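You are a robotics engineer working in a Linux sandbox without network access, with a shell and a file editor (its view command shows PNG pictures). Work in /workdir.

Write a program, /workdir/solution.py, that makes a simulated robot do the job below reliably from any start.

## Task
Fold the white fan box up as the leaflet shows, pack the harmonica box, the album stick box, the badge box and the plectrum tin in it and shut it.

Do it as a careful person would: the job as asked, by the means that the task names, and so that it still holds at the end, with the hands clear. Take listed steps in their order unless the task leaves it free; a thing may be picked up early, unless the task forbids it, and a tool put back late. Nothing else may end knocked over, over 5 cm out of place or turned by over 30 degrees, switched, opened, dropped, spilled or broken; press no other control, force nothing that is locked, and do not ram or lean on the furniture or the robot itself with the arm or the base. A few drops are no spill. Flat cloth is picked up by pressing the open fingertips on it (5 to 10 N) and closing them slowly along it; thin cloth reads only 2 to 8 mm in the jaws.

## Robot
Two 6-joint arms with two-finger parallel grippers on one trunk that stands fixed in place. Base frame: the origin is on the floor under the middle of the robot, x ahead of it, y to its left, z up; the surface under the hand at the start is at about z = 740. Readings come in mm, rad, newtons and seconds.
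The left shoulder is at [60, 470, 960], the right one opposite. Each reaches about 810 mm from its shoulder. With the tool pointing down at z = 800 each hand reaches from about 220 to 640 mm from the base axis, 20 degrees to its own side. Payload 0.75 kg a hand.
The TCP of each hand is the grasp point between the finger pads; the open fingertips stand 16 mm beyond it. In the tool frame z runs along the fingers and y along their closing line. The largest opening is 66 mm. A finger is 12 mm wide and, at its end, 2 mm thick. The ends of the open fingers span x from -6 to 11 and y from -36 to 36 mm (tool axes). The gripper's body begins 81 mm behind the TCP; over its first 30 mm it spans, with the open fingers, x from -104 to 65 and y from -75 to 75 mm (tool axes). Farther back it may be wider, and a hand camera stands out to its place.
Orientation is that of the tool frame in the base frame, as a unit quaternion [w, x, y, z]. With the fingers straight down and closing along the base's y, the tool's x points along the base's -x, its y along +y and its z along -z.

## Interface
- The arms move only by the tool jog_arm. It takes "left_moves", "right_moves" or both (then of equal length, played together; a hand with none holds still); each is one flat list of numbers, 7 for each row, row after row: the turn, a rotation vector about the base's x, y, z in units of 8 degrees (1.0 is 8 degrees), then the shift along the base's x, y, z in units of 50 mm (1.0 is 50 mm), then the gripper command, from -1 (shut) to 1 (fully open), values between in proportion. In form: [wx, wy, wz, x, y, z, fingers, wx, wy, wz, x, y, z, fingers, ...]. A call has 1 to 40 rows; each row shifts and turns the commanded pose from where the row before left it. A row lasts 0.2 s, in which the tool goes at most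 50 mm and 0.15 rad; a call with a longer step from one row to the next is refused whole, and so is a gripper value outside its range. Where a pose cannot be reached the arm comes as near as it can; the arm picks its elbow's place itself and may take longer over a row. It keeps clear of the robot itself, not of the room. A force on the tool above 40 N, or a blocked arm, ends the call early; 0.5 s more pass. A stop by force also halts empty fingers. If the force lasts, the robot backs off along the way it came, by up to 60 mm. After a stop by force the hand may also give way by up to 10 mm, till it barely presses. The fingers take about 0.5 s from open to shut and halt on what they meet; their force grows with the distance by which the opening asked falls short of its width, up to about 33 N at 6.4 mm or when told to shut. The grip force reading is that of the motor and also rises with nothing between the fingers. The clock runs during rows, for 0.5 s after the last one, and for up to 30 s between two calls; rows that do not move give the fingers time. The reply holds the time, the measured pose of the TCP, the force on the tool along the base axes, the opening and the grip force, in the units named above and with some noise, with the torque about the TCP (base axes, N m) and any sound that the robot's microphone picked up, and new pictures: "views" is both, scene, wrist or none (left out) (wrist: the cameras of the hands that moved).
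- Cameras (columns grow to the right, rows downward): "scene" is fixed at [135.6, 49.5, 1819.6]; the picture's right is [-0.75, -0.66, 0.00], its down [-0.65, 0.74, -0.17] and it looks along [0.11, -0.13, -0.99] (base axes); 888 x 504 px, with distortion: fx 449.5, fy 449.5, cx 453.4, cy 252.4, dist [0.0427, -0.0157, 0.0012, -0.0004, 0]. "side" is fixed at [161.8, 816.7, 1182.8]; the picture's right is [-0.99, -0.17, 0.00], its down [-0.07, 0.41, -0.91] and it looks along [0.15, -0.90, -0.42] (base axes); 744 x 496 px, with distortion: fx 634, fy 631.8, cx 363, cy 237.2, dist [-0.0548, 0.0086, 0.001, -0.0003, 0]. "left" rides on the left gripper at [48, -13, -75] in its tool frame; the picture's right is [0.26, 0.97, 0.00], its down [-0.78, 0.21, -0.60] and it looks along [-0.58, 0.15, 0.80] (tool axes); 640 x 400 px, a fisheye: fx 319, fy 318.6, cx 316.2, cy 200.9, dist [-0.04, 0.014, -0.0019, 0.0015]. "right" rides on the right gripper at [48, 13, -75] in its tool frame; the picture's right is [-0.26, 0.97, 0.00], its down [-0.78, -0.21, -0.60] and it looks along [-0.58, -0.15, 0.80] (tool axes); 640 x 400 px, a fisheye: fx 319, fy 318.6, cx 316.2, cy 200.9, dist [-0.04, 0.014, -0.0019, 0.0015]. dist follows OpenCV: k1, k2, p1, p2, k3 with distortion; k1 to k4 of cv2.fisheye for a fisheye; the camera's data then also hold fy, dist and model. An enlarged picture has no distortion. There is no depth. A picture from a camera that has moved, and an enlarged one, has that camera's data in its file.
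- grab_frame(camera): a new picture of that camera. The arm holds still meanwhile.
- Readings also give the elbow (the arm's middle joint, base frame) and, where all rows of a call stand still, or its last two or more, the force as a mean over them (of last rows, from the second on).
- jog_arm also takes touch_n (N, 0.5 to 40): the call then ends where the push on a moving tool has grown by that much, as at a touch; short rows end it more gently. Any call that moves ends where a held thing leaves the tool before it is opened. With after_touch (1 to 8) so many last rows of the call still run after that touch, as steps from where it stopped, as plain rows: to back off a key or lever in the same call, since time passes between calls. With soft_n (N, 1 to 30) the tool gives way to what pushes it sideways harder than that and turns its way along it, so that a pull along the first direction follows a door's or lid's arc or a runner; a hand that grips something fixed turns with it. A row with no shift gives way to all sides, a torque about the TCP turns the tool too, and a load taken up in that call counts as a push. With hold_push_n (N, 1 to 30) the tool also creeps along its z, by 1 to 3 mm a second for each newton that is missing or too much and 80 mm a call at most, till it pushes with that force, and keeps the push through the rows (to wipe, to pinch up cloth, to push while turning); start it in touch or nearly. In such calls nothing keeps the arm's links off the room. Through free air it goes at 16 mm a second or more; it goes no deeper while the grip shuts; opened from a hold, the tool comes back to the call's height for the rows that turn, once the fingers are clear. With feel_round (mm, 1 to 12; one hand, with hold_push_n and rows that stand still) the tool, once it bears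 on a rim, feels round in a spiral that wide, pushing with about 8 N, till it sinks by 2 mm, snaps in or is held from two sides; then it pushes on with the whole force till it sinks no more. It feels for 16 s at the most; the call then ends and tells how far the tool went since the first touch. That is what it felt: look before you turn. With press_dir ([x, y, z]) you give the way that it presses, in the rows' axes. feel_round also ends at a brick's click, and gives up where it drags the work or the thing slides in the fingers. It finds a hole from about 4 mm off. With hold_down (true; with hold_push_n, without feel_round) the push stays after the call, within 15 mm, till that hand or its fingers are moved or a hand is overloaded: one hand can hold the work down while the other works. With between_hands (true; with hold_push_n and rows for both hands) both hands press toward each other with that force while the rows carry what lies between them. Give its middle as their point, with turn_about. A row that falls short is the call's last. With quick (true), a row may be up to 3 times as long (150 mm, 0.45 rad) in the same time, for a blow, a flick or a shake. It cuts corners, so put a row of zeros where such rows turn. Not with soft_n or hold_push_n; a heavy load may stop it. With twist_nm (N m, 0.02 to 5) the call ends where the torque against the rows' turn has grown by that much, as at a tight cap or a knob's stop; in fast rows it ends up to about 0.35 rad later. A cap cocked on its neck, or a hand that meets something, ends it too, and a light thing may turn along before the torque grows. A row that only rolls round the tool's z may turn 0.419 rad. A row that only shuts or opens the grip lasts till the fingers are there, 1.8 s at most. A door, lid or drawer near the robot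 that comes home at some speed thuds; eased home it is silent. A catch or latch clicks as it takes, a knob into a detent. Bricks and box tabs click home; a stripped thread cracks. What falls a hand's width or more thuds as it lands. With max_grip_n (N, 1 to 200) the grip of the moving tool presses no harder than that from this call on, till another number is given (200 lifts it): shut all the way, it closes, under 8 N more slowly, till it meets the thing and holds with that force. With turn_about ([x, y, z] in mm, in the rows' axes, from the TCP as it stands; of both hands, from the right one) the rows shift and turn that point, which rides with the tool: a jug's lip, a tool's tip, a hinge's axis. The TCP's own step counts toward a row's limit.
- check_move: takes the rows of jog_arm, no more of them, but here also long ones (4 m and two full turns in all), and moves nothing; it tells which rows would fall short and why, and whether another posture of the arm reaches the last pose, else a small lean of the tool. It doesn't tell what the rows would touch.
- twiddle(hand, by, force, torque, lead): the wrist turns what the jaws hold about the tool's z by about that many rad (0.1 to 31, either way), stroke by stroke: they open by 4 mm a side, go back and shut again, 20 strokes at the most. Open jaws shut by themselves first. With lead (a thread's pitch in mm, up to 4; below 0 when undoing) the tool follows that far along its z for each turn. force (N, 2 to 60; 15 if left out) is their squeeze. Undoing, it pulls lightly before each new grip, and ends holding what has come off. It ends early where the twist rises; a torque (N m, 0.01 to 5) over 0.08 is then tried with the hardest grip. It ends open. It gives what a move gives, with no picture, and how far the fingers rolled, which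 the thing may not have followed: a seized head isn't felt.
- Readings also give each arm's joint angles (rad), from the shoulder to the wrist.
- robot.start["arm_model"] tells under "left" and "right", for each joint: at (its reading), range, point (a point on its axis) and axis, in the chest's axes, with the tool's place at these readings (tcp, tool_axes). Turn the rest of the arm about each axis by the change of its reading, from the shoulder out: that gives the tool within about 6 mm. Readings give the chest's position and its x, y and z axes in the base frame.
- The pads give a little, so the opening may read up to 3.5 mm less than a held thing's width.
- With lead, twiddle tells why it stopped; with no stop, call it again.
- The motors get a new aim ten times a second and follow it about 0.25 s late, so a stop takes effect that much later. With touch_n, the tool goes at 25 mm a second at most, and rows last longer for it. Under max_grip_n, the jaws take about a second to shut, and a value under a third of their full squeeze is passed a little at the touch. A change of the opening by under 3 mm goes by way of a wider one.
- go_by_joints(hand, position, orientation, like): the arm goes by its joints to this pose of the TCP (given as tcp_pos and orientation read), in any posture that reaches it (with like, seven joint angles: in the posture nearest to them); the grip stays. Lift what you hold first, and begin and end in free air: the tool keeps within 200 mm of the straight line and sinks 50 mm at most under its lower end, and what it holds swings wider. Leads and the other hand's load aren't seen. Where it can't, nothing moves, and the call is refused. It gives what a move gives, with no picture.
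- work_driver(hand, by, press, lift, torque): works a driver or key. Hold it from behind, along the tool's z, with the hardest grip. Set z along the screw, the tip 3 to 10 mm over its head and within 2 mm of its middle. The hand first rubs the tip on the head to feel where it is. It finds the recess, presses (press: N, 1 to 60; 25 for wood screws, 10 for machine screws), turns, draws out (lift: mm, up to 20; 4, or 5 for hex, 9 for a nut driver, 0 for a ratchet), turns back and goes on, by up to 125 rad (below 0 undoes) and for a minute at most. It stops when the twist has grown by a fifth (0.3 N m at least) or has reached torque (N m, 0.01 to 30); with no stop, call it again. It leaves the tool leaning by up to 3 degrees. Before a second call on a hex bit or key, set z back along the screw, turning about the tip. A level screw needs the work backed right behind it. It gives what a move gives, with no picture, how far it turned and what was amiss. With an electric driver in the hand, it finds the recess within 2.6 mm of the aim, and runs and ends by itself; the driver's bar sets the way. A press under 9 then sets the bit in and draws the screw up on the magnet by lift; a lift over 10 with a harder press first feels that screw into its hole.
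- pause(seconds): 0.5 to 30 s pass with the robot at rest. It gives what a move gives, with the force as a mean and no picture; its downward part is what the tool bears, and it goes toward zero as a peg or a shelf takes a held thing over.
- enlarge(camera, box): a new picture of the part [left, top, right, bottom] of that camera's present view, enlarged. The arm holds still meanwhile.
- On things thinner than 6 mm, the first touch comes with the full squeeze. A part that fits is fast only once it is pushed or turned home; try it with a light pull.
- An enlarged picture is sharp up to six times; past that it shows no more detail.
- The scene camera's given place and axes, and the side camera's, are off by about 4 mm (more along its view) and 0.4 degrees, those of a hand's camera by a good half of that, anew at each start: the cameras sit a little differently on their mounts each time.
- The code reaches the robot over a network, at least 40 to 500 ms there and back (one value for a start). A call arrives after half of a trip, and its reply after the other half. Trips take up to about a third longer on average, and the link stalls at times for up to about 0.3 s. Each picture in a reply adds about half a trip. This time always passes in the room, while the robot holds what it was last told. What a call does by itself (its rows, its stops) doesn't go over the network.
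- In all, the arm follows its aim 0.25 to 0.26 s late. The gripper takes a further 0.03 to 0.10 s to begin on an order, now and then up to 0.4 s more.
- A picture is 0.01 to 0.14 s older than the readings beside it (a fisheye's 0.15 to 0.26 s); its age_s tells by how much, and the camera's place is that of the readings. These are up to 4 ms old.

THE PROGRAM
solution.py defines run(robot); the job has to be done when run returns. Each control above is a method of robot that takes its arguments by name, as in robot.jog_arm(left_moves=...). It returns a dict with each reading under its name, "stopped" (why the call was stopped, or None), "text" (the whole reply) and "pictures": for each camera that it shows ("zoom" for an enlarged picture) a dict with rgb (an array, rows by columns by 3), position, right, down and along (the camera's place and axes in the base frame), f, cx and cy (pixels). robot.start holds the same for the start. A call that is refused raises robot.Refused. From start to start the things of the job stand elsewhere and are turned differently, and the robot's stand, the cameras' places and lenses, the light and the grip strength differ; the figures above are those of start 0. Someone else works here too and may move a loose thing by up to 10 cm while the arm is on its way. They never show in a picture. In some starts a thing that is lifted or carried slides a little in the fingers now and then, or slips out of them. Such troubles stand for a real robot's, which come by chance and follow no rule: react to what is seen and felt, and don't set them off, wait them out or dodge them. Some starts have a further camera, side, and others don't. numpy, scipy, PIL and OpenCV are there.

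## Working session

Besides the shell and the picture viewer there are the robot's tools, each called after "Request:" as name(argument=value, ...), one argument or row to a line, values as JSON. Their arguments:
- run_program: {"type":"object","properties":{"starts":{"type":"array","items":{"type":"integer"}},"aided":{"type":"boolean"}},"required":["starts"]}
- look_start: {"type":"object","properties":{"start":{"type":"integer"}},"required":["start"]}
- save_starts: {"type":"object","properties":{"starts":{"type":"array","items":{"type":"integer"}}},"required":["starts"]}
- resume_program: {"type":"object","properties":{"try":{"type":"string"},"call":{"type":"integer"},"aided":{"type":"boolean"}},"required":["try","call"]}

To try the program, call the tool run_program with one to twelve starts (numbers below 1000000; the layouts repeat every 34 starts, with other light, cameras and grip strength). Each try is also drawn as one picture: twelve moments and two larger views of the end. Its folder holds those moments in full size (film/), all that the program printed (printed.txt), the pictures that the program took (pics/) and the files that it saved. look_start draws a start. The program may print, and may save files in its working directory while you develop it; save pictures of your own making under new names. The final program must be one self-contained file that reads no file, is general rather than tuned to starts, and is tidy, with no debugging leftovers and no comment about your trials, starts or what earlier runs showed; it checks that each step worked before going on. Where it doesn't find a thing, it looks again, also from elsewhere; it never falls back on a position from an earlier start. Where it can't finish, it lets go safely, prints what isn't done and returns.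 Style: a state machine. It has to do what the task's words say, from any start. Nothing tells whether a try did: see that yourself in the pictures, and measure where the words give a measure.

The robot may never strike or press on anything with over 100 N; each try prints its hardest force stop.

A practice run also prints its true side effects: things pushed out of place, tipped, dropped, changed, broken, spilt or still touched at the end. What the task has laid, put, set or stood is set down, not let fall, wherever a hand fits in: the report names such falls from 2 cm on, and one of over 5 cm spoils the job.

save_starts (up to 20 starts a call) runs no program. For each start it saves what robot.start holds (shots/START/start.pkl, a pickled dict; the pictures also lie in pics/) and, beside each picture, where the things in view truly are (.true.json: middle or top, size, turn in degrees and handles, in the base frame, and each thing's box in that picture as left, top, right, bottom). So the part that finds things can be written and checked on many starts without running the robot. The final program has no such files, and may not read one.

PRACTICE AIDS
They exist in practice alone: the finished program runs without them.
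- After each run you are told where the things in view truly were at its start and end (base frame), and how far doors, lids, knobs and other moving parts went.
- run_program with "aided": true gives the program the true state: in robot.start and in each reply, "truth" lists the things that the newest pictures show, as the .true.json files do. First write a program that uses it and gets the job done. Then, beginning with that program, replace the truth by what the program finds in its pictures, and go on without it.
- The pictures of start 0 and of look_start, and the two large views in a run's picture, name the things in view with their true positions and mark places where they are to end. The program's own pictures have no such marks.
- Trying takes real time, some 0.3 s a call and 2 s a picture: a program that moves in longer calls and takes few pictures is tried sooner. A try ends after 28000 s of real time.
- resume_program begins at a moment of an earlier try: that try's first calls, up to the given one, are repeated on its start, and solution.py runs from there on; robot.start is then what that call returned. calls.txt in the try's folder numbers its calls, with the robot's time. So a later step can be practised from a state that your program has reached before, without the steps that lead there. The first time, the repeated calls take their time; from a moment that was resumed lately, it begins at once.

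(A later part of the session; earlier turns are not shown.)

Request:
run_program(
  starts=[67,36,69,73,74,81,86,88,89,90,92,93],
  aided=true,
)

```text
start 67: the program ran to its end; ended at 690 s after 361 calls; force stops 0; side effects: none; picture: runs/077_start67/film.png
truly, at the start (base frame, mm): white fan box middle [412.0, -129.0, 750.0], turned 0.0 degrees; harmonica box middle [437.0, 259.0, 760.0], turned 109.0 degrees; white fan box inside top [412.0, -127.0, 752.0], turned 0.0 degrees; album stick box middle [541.0, -389.0, 758.0], turned 84.0 degrees; badge box middle [269.0, -382.0, 758.0], turned -34.0 degrees; plectrum tin middle [272.0, 222.0, 758.0], turned -108.0 degrees; white fan box left lid wing middle [308.0, 64.0, 750.0], turned to 0.0 degrees (shut 90.0, open 0.0); white fan box left back ear middle [298.0, -32.0, 750.0], turned to 0.0 degrees (shut 90.0, open 0.0); white fan box lid middle [412.0, 61.0, 750.0], turned to 0.0 degrees (shut 90.0, open 0.0); white fan box back wall middle [412.0, -31.0, 750.0], turned to -0.0 degrees (shut 90.0, open 0.0); packing project board middle [397.0, -70.0, 744.0], turned -90.0 degrees; white fan box lid flap middle [412.0, 148.0, 750.0], turned to 0.0 degrees (shut 90.0, open 0.0); white fan box inner wall middle [412.0, -283.0, 750.0], turned to -0.0 degrees (shut 90.0, open 0.0); white fan box wall top middle [412.0, -255.0, 750.0], turned to -0.0 degrees (shut 90.0, open 0.0); white fan box left side middle [297.0, -129.0, 750.0], turned to 0.0 degrees (shut 90.0, open 0.0); white fan box right lid wing middle [516.0, 64.0, 750.0], turned to 0.0 degrees (shut 90.0, open 0.0)
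truly, at the end (base frame, mm): white fan box middle [394.0, -96.0, 750.0], turned 0.0 degrees; harmonica box middle [398.0, -52.0, 763.0], turned 0.0 degrees; white fan box inside top [394.0, -94.0, 752.0], turned 0.0 degrees; album stick box middle [391.0, -112.0, 761.0], turned 90.0 degrees; badge box middle [344.0, -107.0, 761.0], turned -89.0 degrees; plectrum tin middle [447.0, -118.0, 761.0], turned -40.0 degrees; white fan box left side middle [305.0, -96.0, 776.0], turned to 89.3 degrees (shut 90.0, open 0.0); white fan box left front ear middle [335.0, -165.0, 776.0], turned to 89.6 degrees (shut 90.0, open 0.0); white fan box left lid wing middle [310.0, -92.0, 782.0], turned to 89.6 degrees (shut 90.0, open 0.0); white fan box wall top middle [395.0, -164.0, 802.0], turned to 82.1 degrees (shut 90.0, open 0.0); white fan box front wall middle [395.0, -168.0, 776.0], turned to 89.5 degrees (shut 90.0, open 0.0); white fan box lid flap middle [395.0, -156.0, 780.0], turned to 87.1 degrees (shut 90.0, open 0.0); white fan box inner wall middle [395.0, -161.0, 777.0], turned to 97.0 degrees (shut 90.0, open 0.0); white fan box left back ear middle [333.0, -28.0, 776.0], turned to 89.7 degrees (shut 90.0, open 0.0); white fan box lid middle [394.0, -89.0, 801.0], turned to 92.6 degrees (shut 90.0, open 0.0); packing project board middle [397.0, -70.0, 744.0], turned -90.0 degrees
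truly, parts that move: white fan box left lid wing turns from 90 (shut) to 0 (open) degrees: 0 at the start, 0 to 172 on the way, 89.6 at the end; white fan box left back ear turns from 90 (shut) to 0 (open) degrees: 0 at the start, -0.8 to 172 on the way, 89.7 at the end; white fan box lid turns from 90 (shut) to 0 (open) degrees: 0 at the start, -1.2 to 92.6 on the way, 92.6 at the end; white fan box back wall turns from 90 (shut) to 0 (open) degrees: -0 at the start, -0.2 to 90.6 on the way, 87.1 at the end; white fan box lid flap turns from 90 (shut) to 0 (open) degrees: 0 at the start, 0 to 121.2 on the way, 87.1 at the end; white fan box inner wall turns from 90 (shut) to 0 (open) degrees: -0 at the start, -0.4 to 109.6 on the way, 97 at the end; white fan box wall top turns from 90 (shut) to 0 (open) degrees: -0 at the start, -0 to 97.6 on the way, 82.1 at the end; white fan box left side turns from 90 (shut) to 0 (open) degrees: 0 at the start, 0 to 89.9 on the way, 89.3 at the end
The box is folded, packed and shut.

start 36: the program ran to its end; ended at 1231 s after 642 calls; force stops 2, the hardest at 40 N; side effects: none; picture: runs/077_start36/film.png
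truly, at the start (base frame, mm): white fan box middle [512.0, -179.0, 750.0], turned 0.0 degrees; harmonica box middle [495.0, 246.0, 760.0], turned 3.0 degrees; white fan box inside top [512.0, -177.0, 752.0], turned 0.0 degrees; album stick box middle [593.0, -449.0, 758.0], turned -171.0 degrees; badge box middle [382.0, -465.0, 758.0], turned 117.0 degrees; plectrum tin middle [365.0, 171.0, 758.0], turned -11.0 degrees; white fan box left lid wing middle [408.0, 14.0, 750.0], turned to 0.0 degrees (shut 90.0, open 0.0); white fan box left back ear middle [398.0, -82.0, 750.0], turned to 0.0 degrees (shut 90.0, open 0.0); white fan box wall top middle [512.0, -305.0, 750.0], turned to -0.0 degrees (shut 90.0, open 0.0); white fan box left front ear middle [397.0, -276.0, 750.0], turned to -0.0 degrees (shut 90.0, open 0.0); white fan box inner wall middle [512.0, -333.0, 750.0], turned to -0.0 degrees (shut 90.0, open 0.0); white fan box front wall middle [512.0, -276.0, 750.0], turned to -0.0 degrees (shut 90.0, open 0.0); white fan box lid middle [512.0, 11.0, 750.0], turned to 0.0 degrees (shut 90.0, open 0.0); white fan box left side middle [397.0, -179.0, 750.0], turned to 0.0 degrees (shut 90.0, open 0.0); white fan box back wall middle [512.0, -81.0, 750.0], turned to -0.0 degrees (shut 90.0, open 0.0); white fan box lid flap middle [512.0, 98.0, 750.0], turned to 0.0 degrees (shut 90.0, open 0.0)
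truly, at the end (base frame, mm): white fan box middle [404.0, -101.0, 750.0], turned 1.0 degrees; harmonica box middle [406.0, -55.0, 763.0], turned 1.0 degrees; white fan box inside top [404.0, -99.0, 752.0], turned 1.0 degrees; album stick box middle [402.0, -118.0, 761.0], turned -89.0 degrees; badge box middle [351.0, -116.0, 761.0], turned 91.0 degrees; plectrum tin middle [456.0, -117.0, 761.0], turned -103.0 degrees; white fan box left side middle [314.0, -102.0, 776.0], turned to 89.2 degrees (shut 90.0, open 0.0); white fan box left lid wing middle [319.0, -98.0, 783.0], turned to 89.4 degrees (shut 90.0, open 0.0); white fan box left front ear middle [345.0, -170.0, 776.0], turned to 89.6 degrees (shut 90.0, open 0.0); white fan box wall top middle [405.0, -169.0, 802.0], turned to 81.8 degrees (shut 90.0, open 0.0); white fan box left back ear middle [341.0, -33.0, 776.0], turned to 89.6 degrees (shut 90.0, open 0.0); white fan box lid flap middle [405.0, -161.0, 782.0], turned to 87.9 degrees (shut 90.0, open 0.0); white fan box front wall middle [405.0, -172.0, 776.0], turned to 89.5 degrees (shut 90.0, open 0.0); white fan box inner wall middle [405.0, -165.0, 777.0], turned to 97.3 degrees (shut 90.0, open 0.0); white fan box lid middle [403.0, -93.0, 802.0], turned to 91.7 degrees (shut 90.0, open 0.0); white fan box back wall middle [402.0, -28.0, 776.0], turned to 87.5 degrees (shut 90.0, open 0.0)
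truly, parts that move: white fan box left lid wing turns from 90 (shut) to 0 (open) degrees: 0 at the start, 0 to 172 on the way, 89.4 at the end; white fan box left back ear turns from 90 (shut) to 0 (open) degrees: 0 at the start, -1.4 to 172 on the way, 89.6 at the end; white fan box wall top turns from 90 (shut) to 0 (open) degrees: -0 at the start, -0 to 97.8 on the way, 81.8 at the end; white fan box left front ear turns from 90 (shut) to 0 (open) degrees: -0 at the start, -1.4 to 139.4 on the way, 89.6 at the end; white fan box inner wall turns from 90 (shut) to 0 (open) degrees: -0 at the start, -0.2 to 112.7 on the way, 97.3 at the end; white fan box front wall turns from 90 (shut) to 0 (open) degrees: -0 at the start, -0 to 101.2 on the way, 89.5 at the end; white fan box lid turns from 90 (shut) to 0 (open) degrees: 0 at the start, -1 to 91.7 on the way, 91.7 at the end; white fan box left side turns from 90 (shut) to 0 (open) degrees: 0 at the start, 0 to 91.9 on the way, 89.2 at the end
roll: the front wall has sprung open again
roll: the inner wall does not close on the front wall
roll: the inner wall does not close on the front wall
roll: stopped in row 5 (right hand): the force on the tool passed its limit at 40 N (the readings are from after the stop); the commanded pose is now the measured one
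roll: stopped in row 5 (right hand): the force on the tool passed its limit at 40 N (the readings are from after the stop); the commanded pose is now the measured one
roll: the inner wall does not close on the front wall
The box is folded, packed and shut.

start 69: the program ran to its end; ended at 700 s after 380 calls; force stops 0; side effects: none; picture: runs/077_start69/film.png
truly, at the start (base frame, mm): white fan box middle [462.0, -129.0, 750.0], turned 0.0 degrees; harmonica box middle [525.0, 288.0, 760.0], turned -65.0 degrees; white fan box inside top [462.0, -127.0, 752.0], turned 0.0 degrees; album stick box middle [393.0, -467.0, 758.0], turned 175.0 degrees; badge box middle [477.0, -469.0, 758.0], turned 97.0 degrees; plectrum tin middle [439.0, 218.0, 758.0], turned -100.0 degrees; white fan box left lid wing middle [358.0, 64.0, 750.0], turned to 0.0 degrees (shut 90.0, open 0.0); white fan box left back ear middle [347.0, -32.0, 750.0], turned to 0.0 degrees (shut 90.0, open 0.0); white fan box lid middle [462.0, 60.0, 750.0], turned to 0.0 degrees (shut 90.0, open 0.0); white fan box inner wall middle [462.0, -283.0, 750.0], turned to -0.0 degrees (shut 90.0, open 0.0); white fan box wall top middle [462.0, -255.0, 750.0], turned to -0.0 degrees (shut 90.0, open 0.0); white fan box lid flap middle [462.0, 148.0, 750.0], turned to 0.0 degrees (shut 90.0, open 0.0); white fan box back wall middle [462.0, -32.0, 750.0], turned to -0.0 degrees (shut 90.0, open 0.0); white fan box front wall middle [462.0, -226.0, 750.0], turned to -0.0 degrees (shut 90.0, open 0.0); packing project board middle [447.0, -70.0, 744.0], turned -90.0 degrees; white fan box left side middle [347.0, -129.0, 750.0], turned to 0.0 degrees (shut 90.0, open 0.0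)
truly, at the end (base frame, mm): white fan box middle [406.0, -94.0, 750.0], turned 2.0 degrees; harmonica box middle [407.0, -51.0, 763.0], turned -178.0 degrees; white fan box inside top [406.0, -92.0, 752.0], turned 2.0 degrees; album stick box middle [401.0, -110.0, 761.0], turned -88.0 degrees; badge box middle [356.0, -109.0, 761.0], turned 93.0 degrees; plectrum tin middle [457.0, -108.0, 761.0], turned -79.0 degrees; white fan box left side middle [316.0, -97.0, 776.0], turned to 89.3 degrees (shut 90.0, open 0.0); white fan box left lid wing middle [321.0, -93.0, 782.0], turned to 89.3 degrees (shut 90.0, open 0.0); white fan box left front ear middle [348.0, -165.0, 776.0], turned to 89.6 degrees (shut 90.0, open 0.0); white fan box wall top middle [408.0, -163.0, 802.0], turned to 85.7 degrees (shut 90.0, open 0.0); white fan box lid flap middle [408.0, -154.0, 780.0], turned to 87.2 degrees (shut 90.0, open 0.0); white fan box left back ear middle [343.0, -28.0, 776.0], turned to 89.6 degrees (shut 90.0, open 0.0); white fan box front wall middle [408.0, -166.0, 776.0], turned to 89.5 degrees (shut 90.0, open 0.0); white fan box inner wall middle [408.0, -159.0, 777.0], turned to 93.5 degrees (shut 90.0, open 0.0); white fan box lid middle [406.0, -87.0, 801.0], turned to 92.5 degrees (shut 90.0, open 0.0); white fan box back wall middle [403.0, -22.0, 776.0], turned to 87.5 degrees (shut 90.0, open 0.0)
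truly, parts that move: white fan box left lid wing turns from 90 (shut) to 0 (open) degrees: 0 at the start, 0 to 172 on the way, 89.3 at the end; white fan box left back ear turns from 90 (shut) to 0 (open) degrees: 0 at the start, -0.7 to 172 on the way, 89.6 at the end; white fan box lid turns from 90 (shut) to 0 (open) degrees: 0 at the start, -0.9 to 92.5 on the way, 92.5 at the end; white fan box inner wall turns from 90 (shut) to 0 (open) degrees: -0 at the start, -0.4 to 108.1 on the way, 93.5 at the end; white fan box wall top turns from 90 (shut) to 0 (open) degrees: -0 at the start, -0 to 96 on the way, 85.7 at the end; white fan box lid flap turns from 90 (shut) to 0 (open) degrees: 0 at the start, 0 to 122.8 on the way, 87.2 at the end; white fan box back wall turns from 90 (shut) to 0 (open) degrees: -0 at the start, -0.2 to 90.6 on the way, 87.5 at the end; white fan box front wall turns from 90 (shut) to 0 (open) degrees: -0 at the start, -0 to 100.2 on the way, 89.5 at the end
The box is folded, packed and shut.

start 73: the program ran to its end; ended at 678 s after 356 calls; force stops 0; side effects: none; picture: runs/077_start73/film.png
truly, at the start (base frame, mm): white fan box middle [362.0, -79.0, 750.0], turned 0.0 degrees; harmonica box middle [460.0, 323.0, 760.0], turned 176.0 degrees; white fan box inside top [362.0, -77.0, 752.0], turned 0.0 degrees; album stick box middle [418.0, -374.0, 758.0], turned -84.0 degrees; badge box middle [479.0, -387.0, 758.0], turned -78.0 degrees; plectrum tin middle [297.0, 362.0, 758.0], turned -168.0 degrees; white fan box wall top middle [362.0, -205.0, 750.0], turned to -0.0 degrees (shut 90.0, open 0.0); white fan box inner wall middle [362.0, -233.0, 750.0], turned to -0.0 degrees (shut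 90.0, open 0.0); white fan box front wall middle [362.0, -176.0, 750.0], turned to -0.0 degrees (shut 90.0, open 0.0); white fan box left front ear middle [247.0, -176.0, 750.0], turned to -0.0 degrees (shut 90.0, open 0.0); white fan box right front ear middle [476.0, -176.0, 750.0], turned to -0.0 degrees (shut 90.0, open 0.0); white fan box lid middle [362.0, 110.0, 750.0], turned to 0.0 degrees (shut 90.0, open 0.0); white fan box left lid wing middle [258.0, 114.0, 750.0], turned to 0.0 degrees (shut 90.0, open 0.0); white fan box lid flap middle [362.0, 198.0, 750.0], turned to 0.0 degrees (shut 90.0, open 0.0); white fan box back wall middle [362.0, 18.0, 750.0], turned to -0.0 degrees (shut 90.0, open 0.0); white fan box left side middle [247.0, -79.0, 750.0], turned to 0.0 degrees (shut 90.0, open 0.0)
truly, at the end (base frame, mm): white fan box middle [395.0, -85.0, 750.0], turned 0.0 degrees; harmonica box middle [399.0, -42.0, 763.0], turned -180.0 degrees; white fan box inside top [395.0, -84.0, 752.0], turned 0.0 degrees; album stick box middle [390.0, -103.0, 761.0], turned 90.0 degrees; badge box middle [344.0, -98.0, 761.0], turned -89.0 degrees; plectrum tin middle [446.0, -99.0, 761.0], turned 61.0 degrees; white fan box left front ear middle [336.0, -154.0, 776.0], turned to 89.6 degrees (shut 90.0, open 0.0); white fan box left side middle [306.0, -86.0, 776.0], turned to 89.3 degrees (shut 90.0, open 0.0); white fan box left lid wing middle [311.0, -82.0, 782.0], turned to 89.6 degrees (shut 90.0, open 0.0); white fan box wall top middle [396.0, -154.0, 802.0], turned to 87.1 degrees (shut 90.0, open 0.0); white fan box front wall middle [396.0, -157.0, 776.0], turned to 89.4 degrees (shut 90.0, open 0.0); white fan box lid flap middle [396.0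, -146.0, 780.0], turned to 87.0 degrees (shut 90.0, open 0.0); white fan box inner wall middle [396.0, -150.0, 777.0], turned to 92.1 degrees (shut 90.0, open 0.0); white fan box left back ear middle [334.0, -17.0, 776.0], turned to 89.6 degrees (shut 90.0, open 0.0); white fan box lid middle [395.0, -78.0, 801.0], turned to 92.7 degrees (shut 90.0, open 0.0); packing project board middle [346.0, -20.0, 744.0], turned -90.0 degrees
truly, parts that move: white fan box wall top turns from 90 (shut) to 0 (open) degrees: -0 at the start, -0 to 98.2 on the way, 87.1 at the end; white fan box inner wall turns from 90 (shut) to 0 (open) degrees: -0 at the start, -0.3 to 109.4 on the way, 92.1 at the end; white fan box front wall turns from 90 (shut) to 0 (open) degrees: -0 at the start, -0 to 100.1 on the way, 89.4 at the end; white fan box left front ear turns from 90 (shut) to 0 (open) degrees: -0 at the start, -1.1 to 138 on the way, 89.6 at the end; white fan box right front ear turns from 90 (shut) to 0 (open) degrees: -0 at the start, -0.2 to 138.2 on the way, 89.6 at the end; white fan box lid turns from 90 (shut) to 0 (open) degrees: 0 at the start, -0.9 to 92.7 on the way, 92.7 at the end; white fan box left lid wing turns from 90 (shut) to 0 (open) degrees: 0 at the start, 0 to 172 on the way, 89.6 at the end; white fan box lid flap turns from 90 (shut) to 0 (open) degrees: 0 at the start, 0 to 118.6 on the way, 87 at the end
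The box is folded, packed and shut.

start 74: the program ran to its end; ended at 788 s after 495 calls; force stops 0; side effects: none; picture: runs/077_start74/film.png
truly, at the start (base frame, mm): white fan box middle [362.0, -29.0, 750.0], turned 0.0 degrees; harmonica box middle [452.0, 404.0, 760.0], turned 150.0 degrees; white fan box inside top [362.0, -27.0, 752.0], turned 0.0 degrees; album stick box middle [362.0, -257.0, 758.0], turned 74.0 degrees; badge box middle [264.0, -249.0, 758.0], turned 70.0 degrees; plectrum tin middle [258.0, 391.0, 758.0], turned 39.0 degrees; white fan box front wall middle [362.0, -126.0, 750.0], turned to -0.0 degrees (shut 90.0, open 0.0); white fan box lid middle [362.0, 160.0, 750.0], turned to 0.0 degrees (shut 90.0, open 0.0); white fan box wall top middle [362.0, -155.0, 750.0], turned to -0.0 degrees (shut 90.0, open 0.0); white fan box lid flap middle [362.0, 248.0, 750.0], turned to 0.0 degrees (shut 90.0, open 0.0); white fan box left side middle [247.0, -29.0, 750.0], turned to 0.0 degrees (shut 90.0, open 0.0); white fan box left front ear middle [247.0, -126.0, 750.0], turned to -0.0 degrees (shut 90.0, open 0.0); white fan box inner wall middle [362.0, -183.0, 750.0], turned to -0.0 degrees (shut 90.0, open 0.0); white fan box right lid wing middle [466.0, 164.0, 750.0], turned to 0.0 degrees (shut 90.0, open 0.0); packing project board middle [347.0, 30.0, 744.0], turned -90.0 degrees; white fan box left lid wing middle [258.0, 164.0, 750.0], turned to 0.0 degrees (shut 90.0, open 0.0)
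truly, at the end (base frame, mm): white fan box middle [388.0, -81.0, 750.0], turned -1.0 degrees; harmonica box middle [392.0, -38.0, 763.0], turned 180.0 degrees; white fan box inside top [388.0, -79.0, 752.0], turned -1.0 degrees; album stick box middle [383.0, -96.0, 761.0], turned 89.0 degrees; badge box middle [215.0, -327.0, 758.0], turned 64.0 degrees; plectrum tin middle [258.0, 391.0, 758.0], turned 39.0 degrees; white fan box left lid wing middle [305.0, 104.0, 799.0], turned to 89.6 degrees (shut 90.0, open 0.0); white fan box left front ear middle [327.0, -149.0, 777.0], turned to 89.6 degrees (shut 90.0, open 0.0); white fan box left side middle [298.0, -80.0, 776.0], turned to 89.0 degrees (shut 90.0, open 0.0); white fan box lid flap middle [391.0, 178.0, 814.0], turned to 49.7 degrees (shut 90.0, open 0.0); white fan box wall top middle [387.0, -150.0, 802.0], turned to 84.9 degrees (shut 90.0, open 0.0); white fan box front wall middle [387.0, -153.0, 776.0], turned to 89.5 degrees (shut 90.0, open 0.0); white fan box inner wall middle [387.0, -146.0, 777.0], turned to 94.2 degrees (shut 90.0, open 0.0); white fan box left back ear middle [328.0, -13.0, 776.0], turned to 92.7 degrees (shut 90.0, open 0.0); white fan box lid middle [390.0, 105.0, 779.0], turned to -0.3 degrees (shut 90.0, open 0.0); packing project board middle [346.0, 30.0, 744.0], turned -90.0 degrees
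truly, parts that move: white fan box front wall turns from 90 (shut) to 0 (open) degrees: -0 at the start, -0 to 98.3 on the way, 89.5 at the end; white fan box lid turns from 90 (shut) to 0 (open) degrees: 0 at the start, -1.4 to 11.1 on the way, -0.3 at the end; white fan box wall top turns from 90 (shut) to 0 (open) degrees: -0 at the start, -0 to 98.3 on the way, 84.9 at the end; white fan box lid flap turns from 90 (shut) to 0 (open) degrees: 0 at the start, 0 to 100.8 on the way, 49.7 at the end; white fan box left side turns from 90 (shut) to 0 (open) degrees: 0 at the start, 0 to 90.5 on the way, 89 at the end; white fan box left front ear turns from 90 (shut) to 0 (open) degrees: -0 at the start, -1.1 to 134.6 on the way, 89.6 at the end; white fan box inner wall turns from 90 (shut) to 0 (open) degrees: -0 at the start, -0.4 to 108.2 on the way, 94.2 at the end; white fan box right lid wing turns from 90 (shut) to 0 (open) degrees: 0 at the start, 0 to 172 on the way, 94.4 at the end
clear: the badge box is not squarely between the fingers
pack: a hand fell short of its aim
pack: a hand fell short of its aim
pack: the fingers do not get round the badge box
pack: the fingers do not get round the badge box
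pack: the fingers do not get round the badge box
pack: the fingers do not get round the badge box
pack: a hand fell short of its aim
pack: the fingers do not get round the badge box
pack: the fingers do not get round the badge box
pack: the fingers do not get round the badge box
Not done: the box is folded but not fully packed, and not shut.

start 81: the program ran to its end; ended at 737 s after 351 calls; force stops 0; side effects: none; picture: runs/077_start81/film.png
truly, at the start (base frame, mm): white fan box middle [462.0, -29.0, 750.0], turned 0.0 degrees; harmonica box middle [492.0, 347.0, 760.0], turned 39.0 degrees; white fan box inside top [462.0, -27.0, 752.0], turned 0.0 degrees; album stick box middle [362.0, -380.0, 755.0], turned -3.0 degrees; badge box middle [488.0, -351.0, 758.0], turned 129.0 degrees; plectrum tin middle [309.0, 256.0, 758.0], turned -173.0 degrees; white fan box left lid wing middle [358.0, 164.0, 750.0], turned to 0.0 degrees (shut 90.0, open 0.0); white fan box left back ear middle [348.0, 68.0, 750.0], turned to 0.0 degrees (shut 90.0, open 0.0); white fan box lid middle [462.0, 161.0, 750.0], turned to 0.0 degrees (shut 90.0, open 0.0); white fan box back wall middle [462.0, 69.0, 750.0], turned to -0.0 degrees (shut 90.0, open 0.0); white fan box left side middle [347.0, -29.0, 750.0], turned to 0.0 degrees (shut 90.0, open 0.0); packing project board middle [447.0, 30.0, 744.0], turned -90.0 degrees; white fan box left front ear middle [347.0, -126.0, 750.0], turned to -0.0 degrees (shut 90.0, open 0.0); white fan box lid flap middle [462.0, 248.0, 750.0], turned to 0.0 degrees (shut 90.0, open 0.0); white fan box inner wall middle [462.0, -183.0, 750.0], turned to 0.0 degrees (shut 90.0, open 0.0); white fan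 box wall top middle [462.0, -155.0, 750.0], turned to -0.0 degrees (shut 90.0, open 0.0)
truly, at the end (base frame, mm): white fan box middle [402.0, -82.0, 750.0], turned 1.0 degrees; harmonica box middle [407.0, -38.0, 763.0], turned 1.0 degrees; white fan box inside top [402.0, -81.0, 752.0], turned 1.0 degrees; album stick box middle [398.0, -96.0, 761.0], turned 90.0 degrees; badge box middle [351.0, -93.0, 761.0], turned -179.0 degrees; plectrum tin middle [455.0, -97.0, 761.0], turned -86.0 degrees; white fan box left front ear middle [343.0, -152.0, 776.0], turned to 89.6 degrees (shut 90.0, open 0.0); white fan box left side middle [313.0, -84.0, 776.0], turned to 89.1 degrees (shut 90.0, open 0.0); white fan box left lid wing middle [318.0, -80.0, 783.0], turned to 89.4 degrees (shut 90.0, open 0.0); white fan box wall top middle [403.0, -151.0, 802.0], turned to 82.1 degrees (shut 90.0, open 0.0); white fan box lid flap middle [403.0, -143.0, 783.0], turned to 88.0 degrees (shut 90.0, open 0.0); white fan box front wall middle [404.0, -154.0, 776.0], turned to 89.5 degrees (shut 90.0, open 0.0); white fan box inner wall middle [403.0, -147.0, 777.0], turned to 97.0 degrees (shut 90.0, open 0.0); white fan box left back ear middle [341.0, -15.0, 776.0], turned to 89.6 degrees (shut 90.0, open 0.0); white fan box lid middle [402.0, -75.0, 803.0], turned to 91.5 degrees (shut 90.0, open 0.0); white fan box back wall middle [401.0, -10.0, 776.0], turned to 87.5 degrees (shut 90.0, open 0.0)
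truly, parts that move: white fan box left lid wing turns from 90 (shut) to 0 (open) degrees: 0 at the start, 0 to 172 on the way, 89.4 at the end; white fan box left back ear turns from 90 (shut) to 0 (open) degrees: 0 at the start, -1 to 172 on the way, 89.6 at the end; white fan box lid turns from 90 (shut) to 0 (open) degrees: 0 at the start, -1.2 to 91.5 on the way, 91.5 at the end; white fan box back wall turns from 90 (shut) to 0 (open) degrees: -0 at the start, -0.2 to 90.6 on the way, 87.5 at the end; white fan box left side turns from 90 (shut) to 0 (open) degrees: 0 at the start, 0 to 90.1 on the way, 89.1 at the end; white fan box left front ear turns from 90 (shut) to 0 (open) degrees: -0 at the start, -1 to 138.3 on the way, 89.6 at the end; white fan box lid flap turns from 90 (shut) to 0 (open) degrees: 0 at the start, 0 to 118.8 on the way, 88 at the end; white fan box inner wall turns from 90 (shut) to 0 (open) degrees: 0 at the start, -0.9 to 108.3 on the way, 97 at the end
The box is folded, packed and shut.

start 86: the program ran to its end; ended at 707 s after 362 calls; force stops 0; side effects: none; picture: runs/077_start86/film.png
truly, at the start (base frame, mm): white fan box middle [412.0, -79.0, 750.0], turned 0.0 degrees; harmonica box middle [325.0, 335.0, 760.0], turned 66.0 degrees; white fan box inside top [412.0, -77.0, 752.0], turned 0.0 degrees; album stick box middle [416.0, -298.0, 758.0], turned -28.0 degrees; badge box middle [386.0, -401.0, 758.0], turned -60.0 degrees; plectrum tin middle [477.0, 368.0, 758.0], turned -82.0 degrees; white fan box left lid wing middle [308.0, 114.0, 750.0], turned to 0.0 degrees (shut 90.0, open 0.0); white fan box left back ear middle [298.0, 18.0, 750.0], turned to 0.0 degrees (shut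 90.0, open 0.0); white fan box left front ear middle [297.0, -176.0, 750.0], turned to -0.0 degrees (shut 90.0, open 0.0); white fan box lid middle [412.0, 110.0, 750.0], turned to 0.0 degrees (shut 90.0, open 0.0); white fan box back wall middle [412.0, 18.0, 750.0], turned to -0.0 degrees (shut 90.0, open 0.0); white fan box left side middle [297.0, -79.0, 750.0], turned to 0.0 degrees (shut 90.0, open 0.0); white fan box front wall middle [412.0, -176.0, 750.0], turned to -0.0 degrees (shut 90.0, open 0.0); white fan box lid flap middle [412.0, 198.0, 750.0], turned to 0.0 degrees (shut 90.0, open 0.0); white fan box wall top middle [412.0, -205.0, 750.0], turned to -0.0 degrees (shut 90.0, open 0.0); white fan box inner wall middle [412.0, -233.0, 750.0], turned to -0.0 degrees (shut 90.0, open 0.0)
truly, at the end (base frame, mm): white fan box middle [403.0, -83.0, 750.0], turned 0.0 degrees; harmonica box middle [410.0, -36.0, 763.0], turned 0.0 degrees; white fan box inside top [403.0, -82.0, 752.0], turned 0.0 degrees; album stick box middle [397.0, -102.0, 761.0], turned 89.0 degrees; badge box middle [354.0, -95.0, 761.0], turned -1.0 degrees; plectrum tin middle [454.0, -102.0, 761.0], turned 160.0 degrees; white fan box left front ear middle [343.0, -151.0, 776.0], turned to 89.6 degrees (shut 90.0, open 0.0); white fan box left side middle [314.0, -83.0, 776.0], turned to 89.2 degrees (shut 90.0, open 0.0); white fan box left lid wing middle [319.0, -79.0, 783.0], turned to 89.6 degrees (shut 90.0, open 0.0); white fan box wall top middle [403.0, -152.0, 802.0], turned to 84.0 degrees (shut 90.0, open 0.0); white fan box lid flap middle [403.0, -144.0, 782.0], turned to 87.8 degrees (shut 90.0, open 0.0); white fan box front wall middle [403.0, -155.0,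 776.0], turned to 89.5 degrees (shut 90.0, open 0.0); white fan box inner wall middle [403.0, -148.0, 777.0], turned to 95.2 degrees (shut 90.0, open 0.0); white fan box left back ear middle [343.0, -15.0, 776.0], turned to 89.6 degrees (shut 90.0, open 0.0); white fan box lid middle [403.0, -76.0, 802.0], turned to 91.8 degrees (shut 90.0, open 0.0); white fan box right front ear middle [463.0, -152.0, 776.0], turned to 89.6 degrees (shut 90.0, open 0.0)
truly, parts that move: white fan box left lid wing turns from 90 (shut) to 0 (open) degrees: 0 at the start, 0 to 172 on the way, 89.6 at the end; white fan box left back ear turns from 90 (shut) to 0 (open) degrees: 0 at the start, -0.8 to 172 on the way, 89.6 at the end; white fan box left front ear turns from 90 (shut) to 0 (open) degrees: -0 at the start, -0.7 to 137.5 on the way, 89.6 at the end; white fan box lid turns from 90 (shut) to 0 (open) degrees: 0 at the start, -0.9 to 91.8 on the way, 91.8 at the end; white fan box back wall turns from 90 (shut) to 0 (open) degrees: -0 at the start, -0.2 to 90.6 on the way, 86.8 at the end; white fan box left side turns from 90 (shut) to 0 (open) degrees: 0 at the start, 0 to 90 on the way, 89.2 at the end; white fan box front wall turns from 90 (shut) to 0 (open) degrees: -0 at the start, -0.1 to 100.6 on the way, 89.5 at the end; white fan box lid flap turns from 90 (shut) to 0 (open) degrees: 0 at the start, 0 to 118.5 on the way, 87.8 at the end
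The box is folded, packed and shut.

start 88: the program ran to its end; ended at 708 s after 405 calls; force stops 0; side effects: none; picture: runs/077_start88/film.png
truly, at the start (base frame, mm): white fan box middle [409.0, -128.0, 750.0], turned 0.0 degrees; harmonica box middle [420.0, 317.0, 760.0], turned 115.0 degrees; white fan box inside top [409.0, -127.0, 752.0], turned 0.0 degrees; album stick box middle [260.0, -356.0, 758.0], turned 163.0 degrees; badge box middle [375.0, -472.0, 758.0], turned 48.0 degrees; plectrum tin middle [505.0, 286.0, 758.0], turned 57.0 degrees; white fan box left lid wing middle [304.0, 64.0, 750.0], turned to 0.0 degrees (shut 90.0, open 0.0); white fan box lid middle [408.0, 61.0, 750.0], turned to 0.0 degrees (shut 90.0, open 0.0); white fan box left back ear middle [294.0, -32.0, 750.0], turned to 0.0 degrees (shut 90.0, open 0.0); white fan box back wall middle [408.0, -31.0, 750.0], turned to -0.0 degrees (shut 90.0, open 0.0); white fan box inner wall middle [410.0, -283.0, 750.0], turned to 0.0 degrees (shut 90.0, open 0.0); white fan box wall top middle [409.0, -254.0, 750.0], turned to 0.0 degrees (shut 90.0, open 0.0); white fan box lid flap middle [407.0, 148.0, 750.0], turned to 0.0 degrees (shut 90.0, open 0.0); white fan box front wall middle [409.0, -226.0, 750.0], turned to -0.0 degrees (shut 90.0, open 0.0); packing project board middle [394.0, -70.0, 744.0], turned -90.0 degrees; white fan box right front ear middle [524.0, -225.0, 750.0], turned to -0.0 degrees (shut 90.0, open 0.0)
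truly, at the end (base frame, mm): white fan box middle [401.0, -101.0, 750.0], turned 0.0 degrees; harmonica box middle [403.0, -57.0, 763.0], turned 0.0 degrees; white fan box inside top [401.0, -99.0, 752.0], turned 0.0 degrees; album stick box middle [400.0, -116.0, 761.0], turned -90.0 degrees; badge box middle [351.0, -113.0, 761.0], turned 90.0 degrees; plectrum tin middle [457.0, -120.0, 761.0], turned -78.0 degrees; white fan box left side middle [312.0, -101.0, 776.0], turned to 89.1 degrees (shut 90.0, open 0.0); white fan box left lid wing middle [316.0, -97.0, 784.0], turned to 89.3 degrees (shut 90.0, open 0.0); white fan box left front ear middle [341.0, -169.0, 776.0], turned to 89.6 degrees (shut 90.0, open 0.0); white fan box wall top middle [401.0, -169.0, 802.0], turned to 81.6 degrees (shut 90.0, open 0.0); white fan box lid flap middle [401.0, -161.0, 783.0], turned to 88.2 degrees (shut 90.0, open 0.0); white fan box left back ear middle [340.0, -32.0, 776.0], turned to 89.6 degrees (shut 90.0, open 0.0); white fan box front wall middle [401.0, -173.0, 776.0], turned to 89.5 degrees (shut 90.0, open 0.0); white fan box inner wall middle [401.0, -165.0, 777.0], turned to 97.5 degrees (shut 90.0, open 0.0); white fan box lid middle [401.0, -94.0, 803.0], turned to 91.4 degrees (shut 90.0, open 0.0); packing project board middle [393.0, -70.0, 744.0], turned -90.0 degrees
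truly, parts that move: white fan box left lid wing turns from 90 (shut) to 0 (open) degrees: 0 at the start, 0 to 172 on the way, 89.3 at the end; white fan box lid turns from 90 (shut) to 0 (open) degrees: 0 at the start, -0.9 to 91.4 on the way, 91.4 at the end; white fan box left back ear turns from 90 (shut) to 0 (open) degrees: 0 at the start, -1.1 to 172 on the way, 89.6 at the end; white fan box back wall turns from 90 (shut) to 0 (open) degrees: -0 at the start, -0.2 to 90.6 on the way, 87 at the end; white fan box inner wall turns from 90 (shut) to 0 (open) degrees: 0 at the start, -0.7 to 108.2 on the way, 97.5 at the end; white fan box wall top turns from 90 (shut) to 0 (open) degrees: 0 at the start, 0 to 97.8 on the way, 81.6 at the end; white fan box lid flap turns from 90 (shut) to 0 (open) degrees: 0 at the start, 0 to 126.1 on the way, 88.2 at the end; white fan box front wall turns from 90 (shut) to 0 (open) degrees: -0 at the start, -0 to 101.4 on the way, 89.5 at the end
pack: the plectrum tin does not lie where it should
The box is folded, packed and shut.

start 89: the program ran to its end; ended at 796 s after 380 calls; force stops 0; side effects: none; picture: runs/077_start89/film.png
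truly, at the start (base frame, mm): white fan box middle [357.0, -28.0, 750.0], turned 1.0 degrees; harmonica box middle [319.0, 362.0, 760.0], turned 78.0 degrees; white fan box inside top [357.0, -26.0, 752.0], turned 1.0 degrees; album stick box middle [313.0, -282.0, 758.0], turned 146.0 degrees; badge box middle [396.0, -375.0, 756.0], turned 165.0 degrees; plectrum tin middle [401.0, 426.0, 758.0], turned 108.0 degrees; white fan box wall top middle [359.0, -154.0, 750.0], turned to -0.0 degrees (shut 90.0, open 0.0); white fan box front wall middle [358.0, -125.0, 750.0], turned to -0.0 degrees (shut 90.0, open 0.0); white fan box inner wall middle [359.0, -182.0, 750.0], turned to 0.0 degrees (shut 90.0, open 0.0); white fan box left front ear middle [244.0, -127.0, 750.0], turned to -0.0 degrees (shut 90.0, open 0.0); white fan box lid middle [355.0, 162.0, 750.0], turned to 0.0 degrees (shut 90.0, open 0.0); white fan box left side middle [242.0, -29.0, 750.0], turned to 0.0 degrees (shut 90.0, open 0.0); white fan box left lid wing middle [251.0, 163.0, 750.0], turned to 0.0 degrees (shut 90.0, open 0.0); white fan box right front ear middle [473.0, -124.0, 750.0], turned to -0.0 degrees (shut 90.0, open 0.0); white fan box back wall middle [356.0, 70.0, 750.0], turned to -0.0 degrees (shut 90.0, open 0.0); white fan box lid flap middle [354.0, 249.0, 750.0], turned to 0.0 degrees (shut 90.0, open 0.0)
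truly, at the end (base frame, mm): white fan box middle [396.0, -77.0, 750.0], turned 1.0 degrees; harmonica box middle [401.0, -33.0, 763.0], turned 1.0 degrees; white fan box inside top [396.0, -76.0, 752.0], turned 1.0 degrees; album stick box middle [392.0, -94.0, 761.0], turned -90.0 degrees; badge box middle [345.0, -90.0, 761.0], turned -89.0 degrees; plectrum tin middle [446.0, -89.0, 761.0], turned -171.0 degrees; white fan box left front ear middle [337.0, -146.0, 776.0], turned to 89.6 degrees (shut 90.0, open 0.0); white fan box left side middle [307.0, -78.0, 776.0], turned to 89.3 degrees (shut 90.0, open 0.0); white fan box left lid wing middle [312.0, -74.0, 782.0], turned to 89.7 degrees (shut 90.0, open 0.0); white fan box wall top middle [397.0, -146.0, 802.0], turned to 84.7 degrees (shut 90.0, open 0.0); white fan box front wall middle [397.0, -149.0, 776.0], turned to 89.5 degrees (shut 90.0, open 0.0); white fan box lid flap middle [397.0, -138.0, 779.0], turned to 86.8 degrees (shut 90.0, open 0.0); white fan box inner wall middle [397.0, -142.0, 777.0], turned to 94.5 degrees (shut 90.0, open 0.0); white fan box left back ear middle [335.0, -10.0, 776.0], turned to 89.6 degrees (shut 90.0, open 0.0); white fan box lid middle [396.0, -70.0, 801.0], turned to 93.0 degrees (shut 90.0, open 0.0); packing project board middle [341.0, 31.0, 744.0], turned -89.0 degrees
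truly, parts that move: white fan box wall top turns from 90 (shut) to 0 (open) degrees: -0 at the start, -0 to 97.7 on the way, 84.7 at the end; white fan box front wall turns from 90 (shut) to 0 (open) degrees: -0 at the start, -0 to 98.5 on the way, 89.5 at the end; white fan box inner wall turns from 90 (shut) to 0 (open) degrees: 0 at the start, -0.4 to 108.6 on the way, 94.5 at the end; white fan box left front ear turns from 90 (shut) to 0 (open) degrees: -0 at the start, -0.9 to 138.1 on the way, 89.6 at the end; white fan box lid turns from 90 (shut) to 0 (open) degrees: 0 at the start, -1 to 93 on the way, 93 at the end; white fan box left side turns from 90 (shut) to 0 (open) degrees: 0 at the start, 0 to 90.1 on the way, 89.3 at the end; white fan box left lid wing turns from 90 (shut) to 0 (open) degrees: 0 at the start, 0 to 172 on the way, 89.7 at the end; white fan box right front ear turns from 90 (shut) to 0 (open) degrees: -0 at the start, -0.3 to 138.4 on the way, 89.6 at the end
clear: the album stick box is not squarely between the fingers
The box is folded, packed and shut.

start 90: the program ran to its end; ended at 655 s after 354 calls; force stops 0; side effects: none; picture: runs/077_start90/film.png
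truly, at the start (base frame, mm): white fan box middle [402.0, -114.0, 750.0], turned 0.0 degrees; harmonica box middle [552.0, 266.0, 760.0], turned 145.0 degrees; white fan box inside top [402.0, -112.0, 752.0], turned 0.0 degrees; album stick box middle [401.0, -459.0, 757.0], turned 98.0 degrees; badge box middle [332.0, -411.0, 758.0], turned 34.0 degrees; plectrum tin middle [392.0, 359.0, 755.0], turned 112.0 degrees; white fan box lid middle [403.0, 75.0, 750.0], turned to 0.0 degrees (shut 90.0, open 0.0); white fan box left lid wing middle [300.0, 79.0, 750.0], turned to 0.0 degrees (shut 90.0, open 0.0); white fan box back wall middle [403.0, -17.0, 750.0], turned to -0.0 degrees (shut 90.0, open 0.0); white fan box left back ear middle [288.0, -16.0, 750.0], turned to 0.0 degrees (shut 90.0, open 0.0); white fan box lid flap middle [404.0, 163.0, 750.0], turned to 0.0 degrees (shut 90.0, open 0.0); packing project board middle [387.0, -55.0, 744.0], turned -90.0 degrees; white fan box right lid wing middle [507.0, 78.0, 750.0], turned to 0.0 degrees (shut 90.0, open 0.0); white fan box inner wall middle [401.0, -268.0, 750.0], turned to 0.0 degrees (shut 90.0, open 0.0); white fan box left side middle [287.0, -113.0, 750.0], turned to -0.0 degrees (shut 90.0, open 0.0); white fan box right back ear middle [517.0, -18.0, 750.0], turned to 0.0 degrees (shut 90.0, open 0.0)
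truly, at the end (base frame, mm): white fan box middle [395.0, -98.0, 750.0], turned 1.0 degrees; harmonica box middle [398.0, -55.0, 763.0], turned -179.0 degrees; white fan box inside top [395.0, -96.0, 752.0], turned 1.0 degrees; album stick box middle [393.0, -115.0, 761.0], turned -90.0 degrees; badge box middle [345.0, -111.0, 761.0], turned 1.0 degrees; plectrum tin middle [451.0, -115.0, 761.0], turned -35.0 degrees; white fan box left side middle [306.0, -99.0, 776.0], turned to 89.2 degrees (shut 90.0, open 0.0); white fan box left lid wing middle [311.0, -95.0, 783.0], turned to 89.4 degrees (shut 90.0, open 0.0); white fan box left front ear middle [336.0, -167.0, 776.0], turned to 89.6 degrees (shut 90.0, open 0.0); white fan box wall top middle [396.0, -167.0, 802.0], turned to 87.4 degrees (shut 90.0, open 0.0); white fan box lid flap middle [396.0, -158.0, 781.0], turned to 87.6 degrees (shut 90.0, open 0.0); white fan box front wall middle [396.0, -170.0, 776.0], turned to 89.4 degrees (shut 90.0, open 0.0); white fan box inner wall middle [396.0, -163.0, 777.0], turned to 91.8 degrees (shut 90.0, open 0.0); white fan box left back ear middle [334.0, -30.0, 776.0], turned to 89.5 degrees (shut 90.0, open 0.0); white fan box lid middle [395.0, -91.0, 802.0], turned to 92.0 degrees (shut 90.0, open 0.0); packing project board middle [387.0, -55.0, 744.0], turned -90.0 degrees
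truly, parts that move: white fan box lid turns from 90 (shut) to 0 (open) degrees: 0 at the start, -1 to 92 on the way, 92 at the end; white fan box left lid wing turns from 90 (shut) to 0 (open) degrees: 0 at the start, 0 to 172 on the way, 89.4 at the end; white fan box back wall turns from 90 (shut) to 0 (open) degrees: -0 at the start, -0.2 to 90.6 on the way, 87 at the end; white fan box left back ear turns from 90 (shut) to 0 (open) degrees: 0 at the start, -1.4 to 172 on the way, 89.5 at the end; white fan box lid flap turns from 90 (shut) to 0 (open) degrees: 0 at the start, 0 to 119.7 on the way, 87.6 at the end; white fan box right lid wing turns from 90 (shut) to 0 (open) degrees: 0 at the start, 0 to 172 on the way, 93.5 at the end; white fan box inner wall turns from 90 (shut) to 0 (open) degrees: 0 at the start, -0.2 to 107.7 on the way, 91.8 at the end; white fan box left side turns from 90 (shut) to 0 (open) degrees: -0 at the start, -0 to 90 on the way, 89.2 at the end
The box is folded, packed and shut.

start 92: the program ran to its end; ended at 672 s after 369 calls; force stops 0; side effects: none; picture: runs/077_start92/film.png
truly, at the start (base frame, mm): white fan box middle [412.0, -129.0, 750.0], turned 0.0 degrees; harmonica box middle [454.0, 288.0, 760.0], turned 114.0 degrees; white fan box inside top [412.0, -127.0, 752.0], turned 0.0 degrees; album stick box middle [354.0, -366.0, 758.0], turned 72.0 degrees; badge box middle [468.0, -482.0, 755.0], turned 100.0 degrees; plectrum tin middle [364.0, 259.0, 758.0], turned 163.0 degrees; white fan box left lid wing middle [308.0, 64.0, 750.0], turned to 0.0 degrees (shut 90.0, open 0.0); white fan box left front ear middle [297.0, -226.0, 750.0], turned to -0.0 degrees (shut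 90.0, open 0.0); white fan box left back ear middle [297.0, -32.0, 750.0], turned to 0.0 degrees (shut 90.0, open 0.0); white fan box wall top middle [412.0, -255.0, 750.0], turned to -0.0 degrees (shut 90.0, open 0.0); white fan box front wall middle [412.0, -226.0, 750.0], turned to -0.0 degrees (shut 90.0, open 0.0); white fan box inner wall middle [412.0, -283.0, 750.0], turned to 0.0 degrees (shut 90.0, open 0.0); white fan box lid middle [412.0, 60.0, 750.0], turned to 0.0 degrees (shut 90.0, open 0.0); white fan box lid flap middle [412.0, 148.0, 750.0], turned to 0.0 degrees (shut 90.0, open 0.0); white fan box left side middle [297.0, -129.0, 750.0], turned to 0.0 degrees (shut 90.0, open 0.0); white fan box back wall middle [412.0, -32.0, 750.0], turned to -0.0 degrees (shut 90.0, open 0.0)
truly, at the end (base frame, mm): white fan box middle [403.0, -96.0, 750.0], turned 1.0 degrees; harmonica box middle [408.0, -54.0, 763.0], turned -179.0 degrees; white fan box inside top [403.0, -95.0, 752.0], turned 1.0 degrees; album stick box middle [398.0, -112.0, 761.0], turned 91.0 degrees; badge box middle [353.0, -111.0, 761.0], turned -180.0 degrees; plectrum tin middle [450.0, -112.0, 761.0], turned 171.0 degrees; white fan box left side middle [313.0, -97.0, 776.0], turned to 89.2 degrees (shut 90.0, open 0.0); white fan box left lid wing middle [318.0, -93.0, 783.0], turned to 89.6 degrees (shut 90.0, open 0.0); white fan box left front ear middle [343.0, -165.0, 776.0], turned to 89.6 degrees (shut 90.0, open 0.0); white fan box wall top middle [403.0, -165.0, 802.0], turned to 87.4 degrees (shut 90.0, open 0.0); white fan box lid flap middle [403.0, -157.0, 781.0], turned to 87.5 degrees (shut 90.0, open 0.0); white fan box front wall middle [404.0, -168.0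, 776.0], turned to 89.4 degrees (shut 90.0, open 0.0); white fan box left back ear middle [341.0, -29.0, 776.0], turned to 89.5 degrees (shut 90.0, open 0.0); white fan box inner wall middle [403.0, -161.0, 777.0], turned to 91.8 degrees (shut 90.0, open 0.0); white fan box lid middle [403.0, -89.0, 802.0], turned to 92.2 degrees (shut 90.0, open 0.0); packing project board middle [396.0, -70.0, 744.0], turned -90.0 degrees
truly, parts that move: white fan box left lid wing turns from 90 (shut) to 0 (open) degrees: 0 at the start, 0 to 172 on the way, 89.6 at the end; white fan box left front ear turns from 90 (shut) to 0 (open) degrees: -0 at the start, -1.2 to 133.5 on the way, 89.6 at the end; white fan box left back ear turns from 90 (shut) to 0 (open) degrees: 0 at the start, -1.2 to 172 on the way, 89.5 at the end; white fan box wall top turns from 90 (shut) to 0 (open) degrees: -0 at the start, -0 to 97.6 on the way, 87.4 at the end; white fan box front wall turns from 90 (shut) to 0 (open) degrees: -0 at the start, -0 to 97.9 on the way, 89.4 at the end; white fan box inner wall turns from 90 (shut) to 0 (open) degrees: 0 at the start, -0.4 to 108.3 on the way, 91.8 at the end; white fan box lid turns from 90 (shut) to 0 (open) degrees: 0 at the start, -0.9 to 92.2 on the way, 92.2 at the end; white fan box lid flap turns from 90 (shut) to 0 (open) degrees: 0 at the start, 0 to 120.1 on the way, 87.5 at the end
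The box is folded, packed and shut.

start 93: the program ran to its end; ended at 682 s after 358 calls; force stops 0; side effects: none; picture: runs/077_start93/film.png
truly, at the start (base frame, mm): white fan box middle [462.0, -29.0, 750.0], turned 0.0 degrees; harmonica box middle [415.0, 435.0, 759.0], turned 15.0 degrees; white fan box inside top [462.0, -27.0, 752.0], turned 0.0 degrees; album stick box middle [569.0, -282.0, 758.0], turned 175.0 degrees; badge box middle [438.0, -307.0, 758.0], turned -65.0 degrees; plectrum tin middle [337.0, 299.0, 758.0], turned -14.0 degrees; white fan box left lid wing middle [358.0, 164.0, 750.0], turned to 0.0 degrees (shut 90.0, open 0.0); white fan box left back ear middle [348.0, 68.0, 750.0], turned to 0.0 degrees (shut 90.0, open 0.0); white fan box lid middle [462.0, 160.0, 750.0], turned to 0.0 degrees (shut 90.0, open 0.0); white fan box back wall middle [462.0, 68.0, 750.0], turned to -0.0 degrees (shut 90.0, open 0.0); white fan box left side middle [347.0, -29.0, 750.0], turned to 0.0 degrees (shut 90.0, open 0.0); packing project board middle [447.0, 30.0, 744.0], turned -90.0 degrees; white fan box lid flap middle [462.0, 248.0, 750.0], turned to 0.0 degrees (shut 90.0, open 0.0); white fan box left front ear middle [347.0, -126.0, 750.0], turned to -0.0 degrees (shut 90.0, open 0.0); white fan box front wall middle [462.0, -126.0, 750.0], turned to -0.0 degrees (shut 90.0, open 0.0); white fan box wall top middle [462.0, -155.0, 750.0], turned to -0.0 degrees (shut 90.0, open 0.0)
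truly, at the end (base frame, mm): white fan box middle [402.0, -78.0, 750.0], turned 1.0 degrees; harmonica box middle [406.0, -31.0, 763.0], turned 1.0 degrees; white fan box inside top [402.0, -76.0, 752.0], turned 1.0 degrees; album stick box middle [397.0, -95.0, 761.0], turned -90.0 degrees; badge box middle [351.0, -90.0, 761.0], turned -90.0 degrees; plectrum tin middle [450.0, -89.0, 761.0], turned 88.0 degrees; white fan box left front ear middle [343.0, -147.0, 776.0], turned to 89.6 degrees (shut 90.0, open 0.0); white fan box left side middle [313.0, -79.0, 776.0], turned to 89.2 degrees (shut 90.0, open 0.0); white fan box left lid wing middle [317.0, -75.0, 783.0], turned to 89.4 degrees (shut 90.0, open 0.0); white fan box wall top middle [403.0, -146.0, 802.0], turned to 85.3 degrees (shut 90.0, open 0.0); white fan box lid flap middle [403.0, -138.0, 782.0], turned to 87.9 degrees (shut 90.0, open 0.0); white fan box front wall middle [403.0, -149.0, 776.0], turned to 89.5 degrees (shut 90.0, open 0.0); white fan box inner wall middle [403.0, -142.0, 777.0], turned to 93.9 degrees (shut 90.0, open 0.0); white fan box left back ear middle [340.0, -10.0, 776.0], turned to 89.5 degrees (shut 90.0, open 0.0); white fan box lid middle [402.0, -70.0, 802.0], turned to 91.7 degrees (shut 90.0, open 0.0); white fan box back wall middle [401.0, -5.0, 776.0], turned to 87.5 degrees (shut 90.0, open 0.0)
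truly, parts that move: white fan box left lid wing turns from 90 (shut) to 0 (open) degrees: 0 at the start, 0 to 172 on the way, 89.4 at the end; white fan box left back ear turns from 90 (shut) to 0 (open) degrees: 0 at the start, -0.6 to 172 on the way, 89.5 at the end; white fan box lid turns from 90 (shut) to 0 (open) degrees: 0 at the start, -1.7 to 91.7 on the way, 91.7 at the end; white fan box back wall turns from 90 (shut) to 0 (open) degrees: -0 at the start, -0.2 to 90.6 on the way, 87.5 at the end; white fan box left side turns from 90 (shut) to 0 (open) degrees: 0 at the start, 0 to 90.5 on the way, 89.2 at the end; white fan box lid flap turns from 90 (shut) to 0 (open) degrees: 0 at the start, 0 to 120.4 on the way, 87.9 at the end; white fan box left front ear turns from 90 (shut) to 0 (open) degrees: -0 at the start, -0.6 to 138.7 on the way, 89.6 at the end; white fan box front wall turns from 90 (shut) to 0 (open) degrees: -0 at the start, -0.1 to 101 on the way, 89.5 at the end
The box is folded, packed and shut.
```

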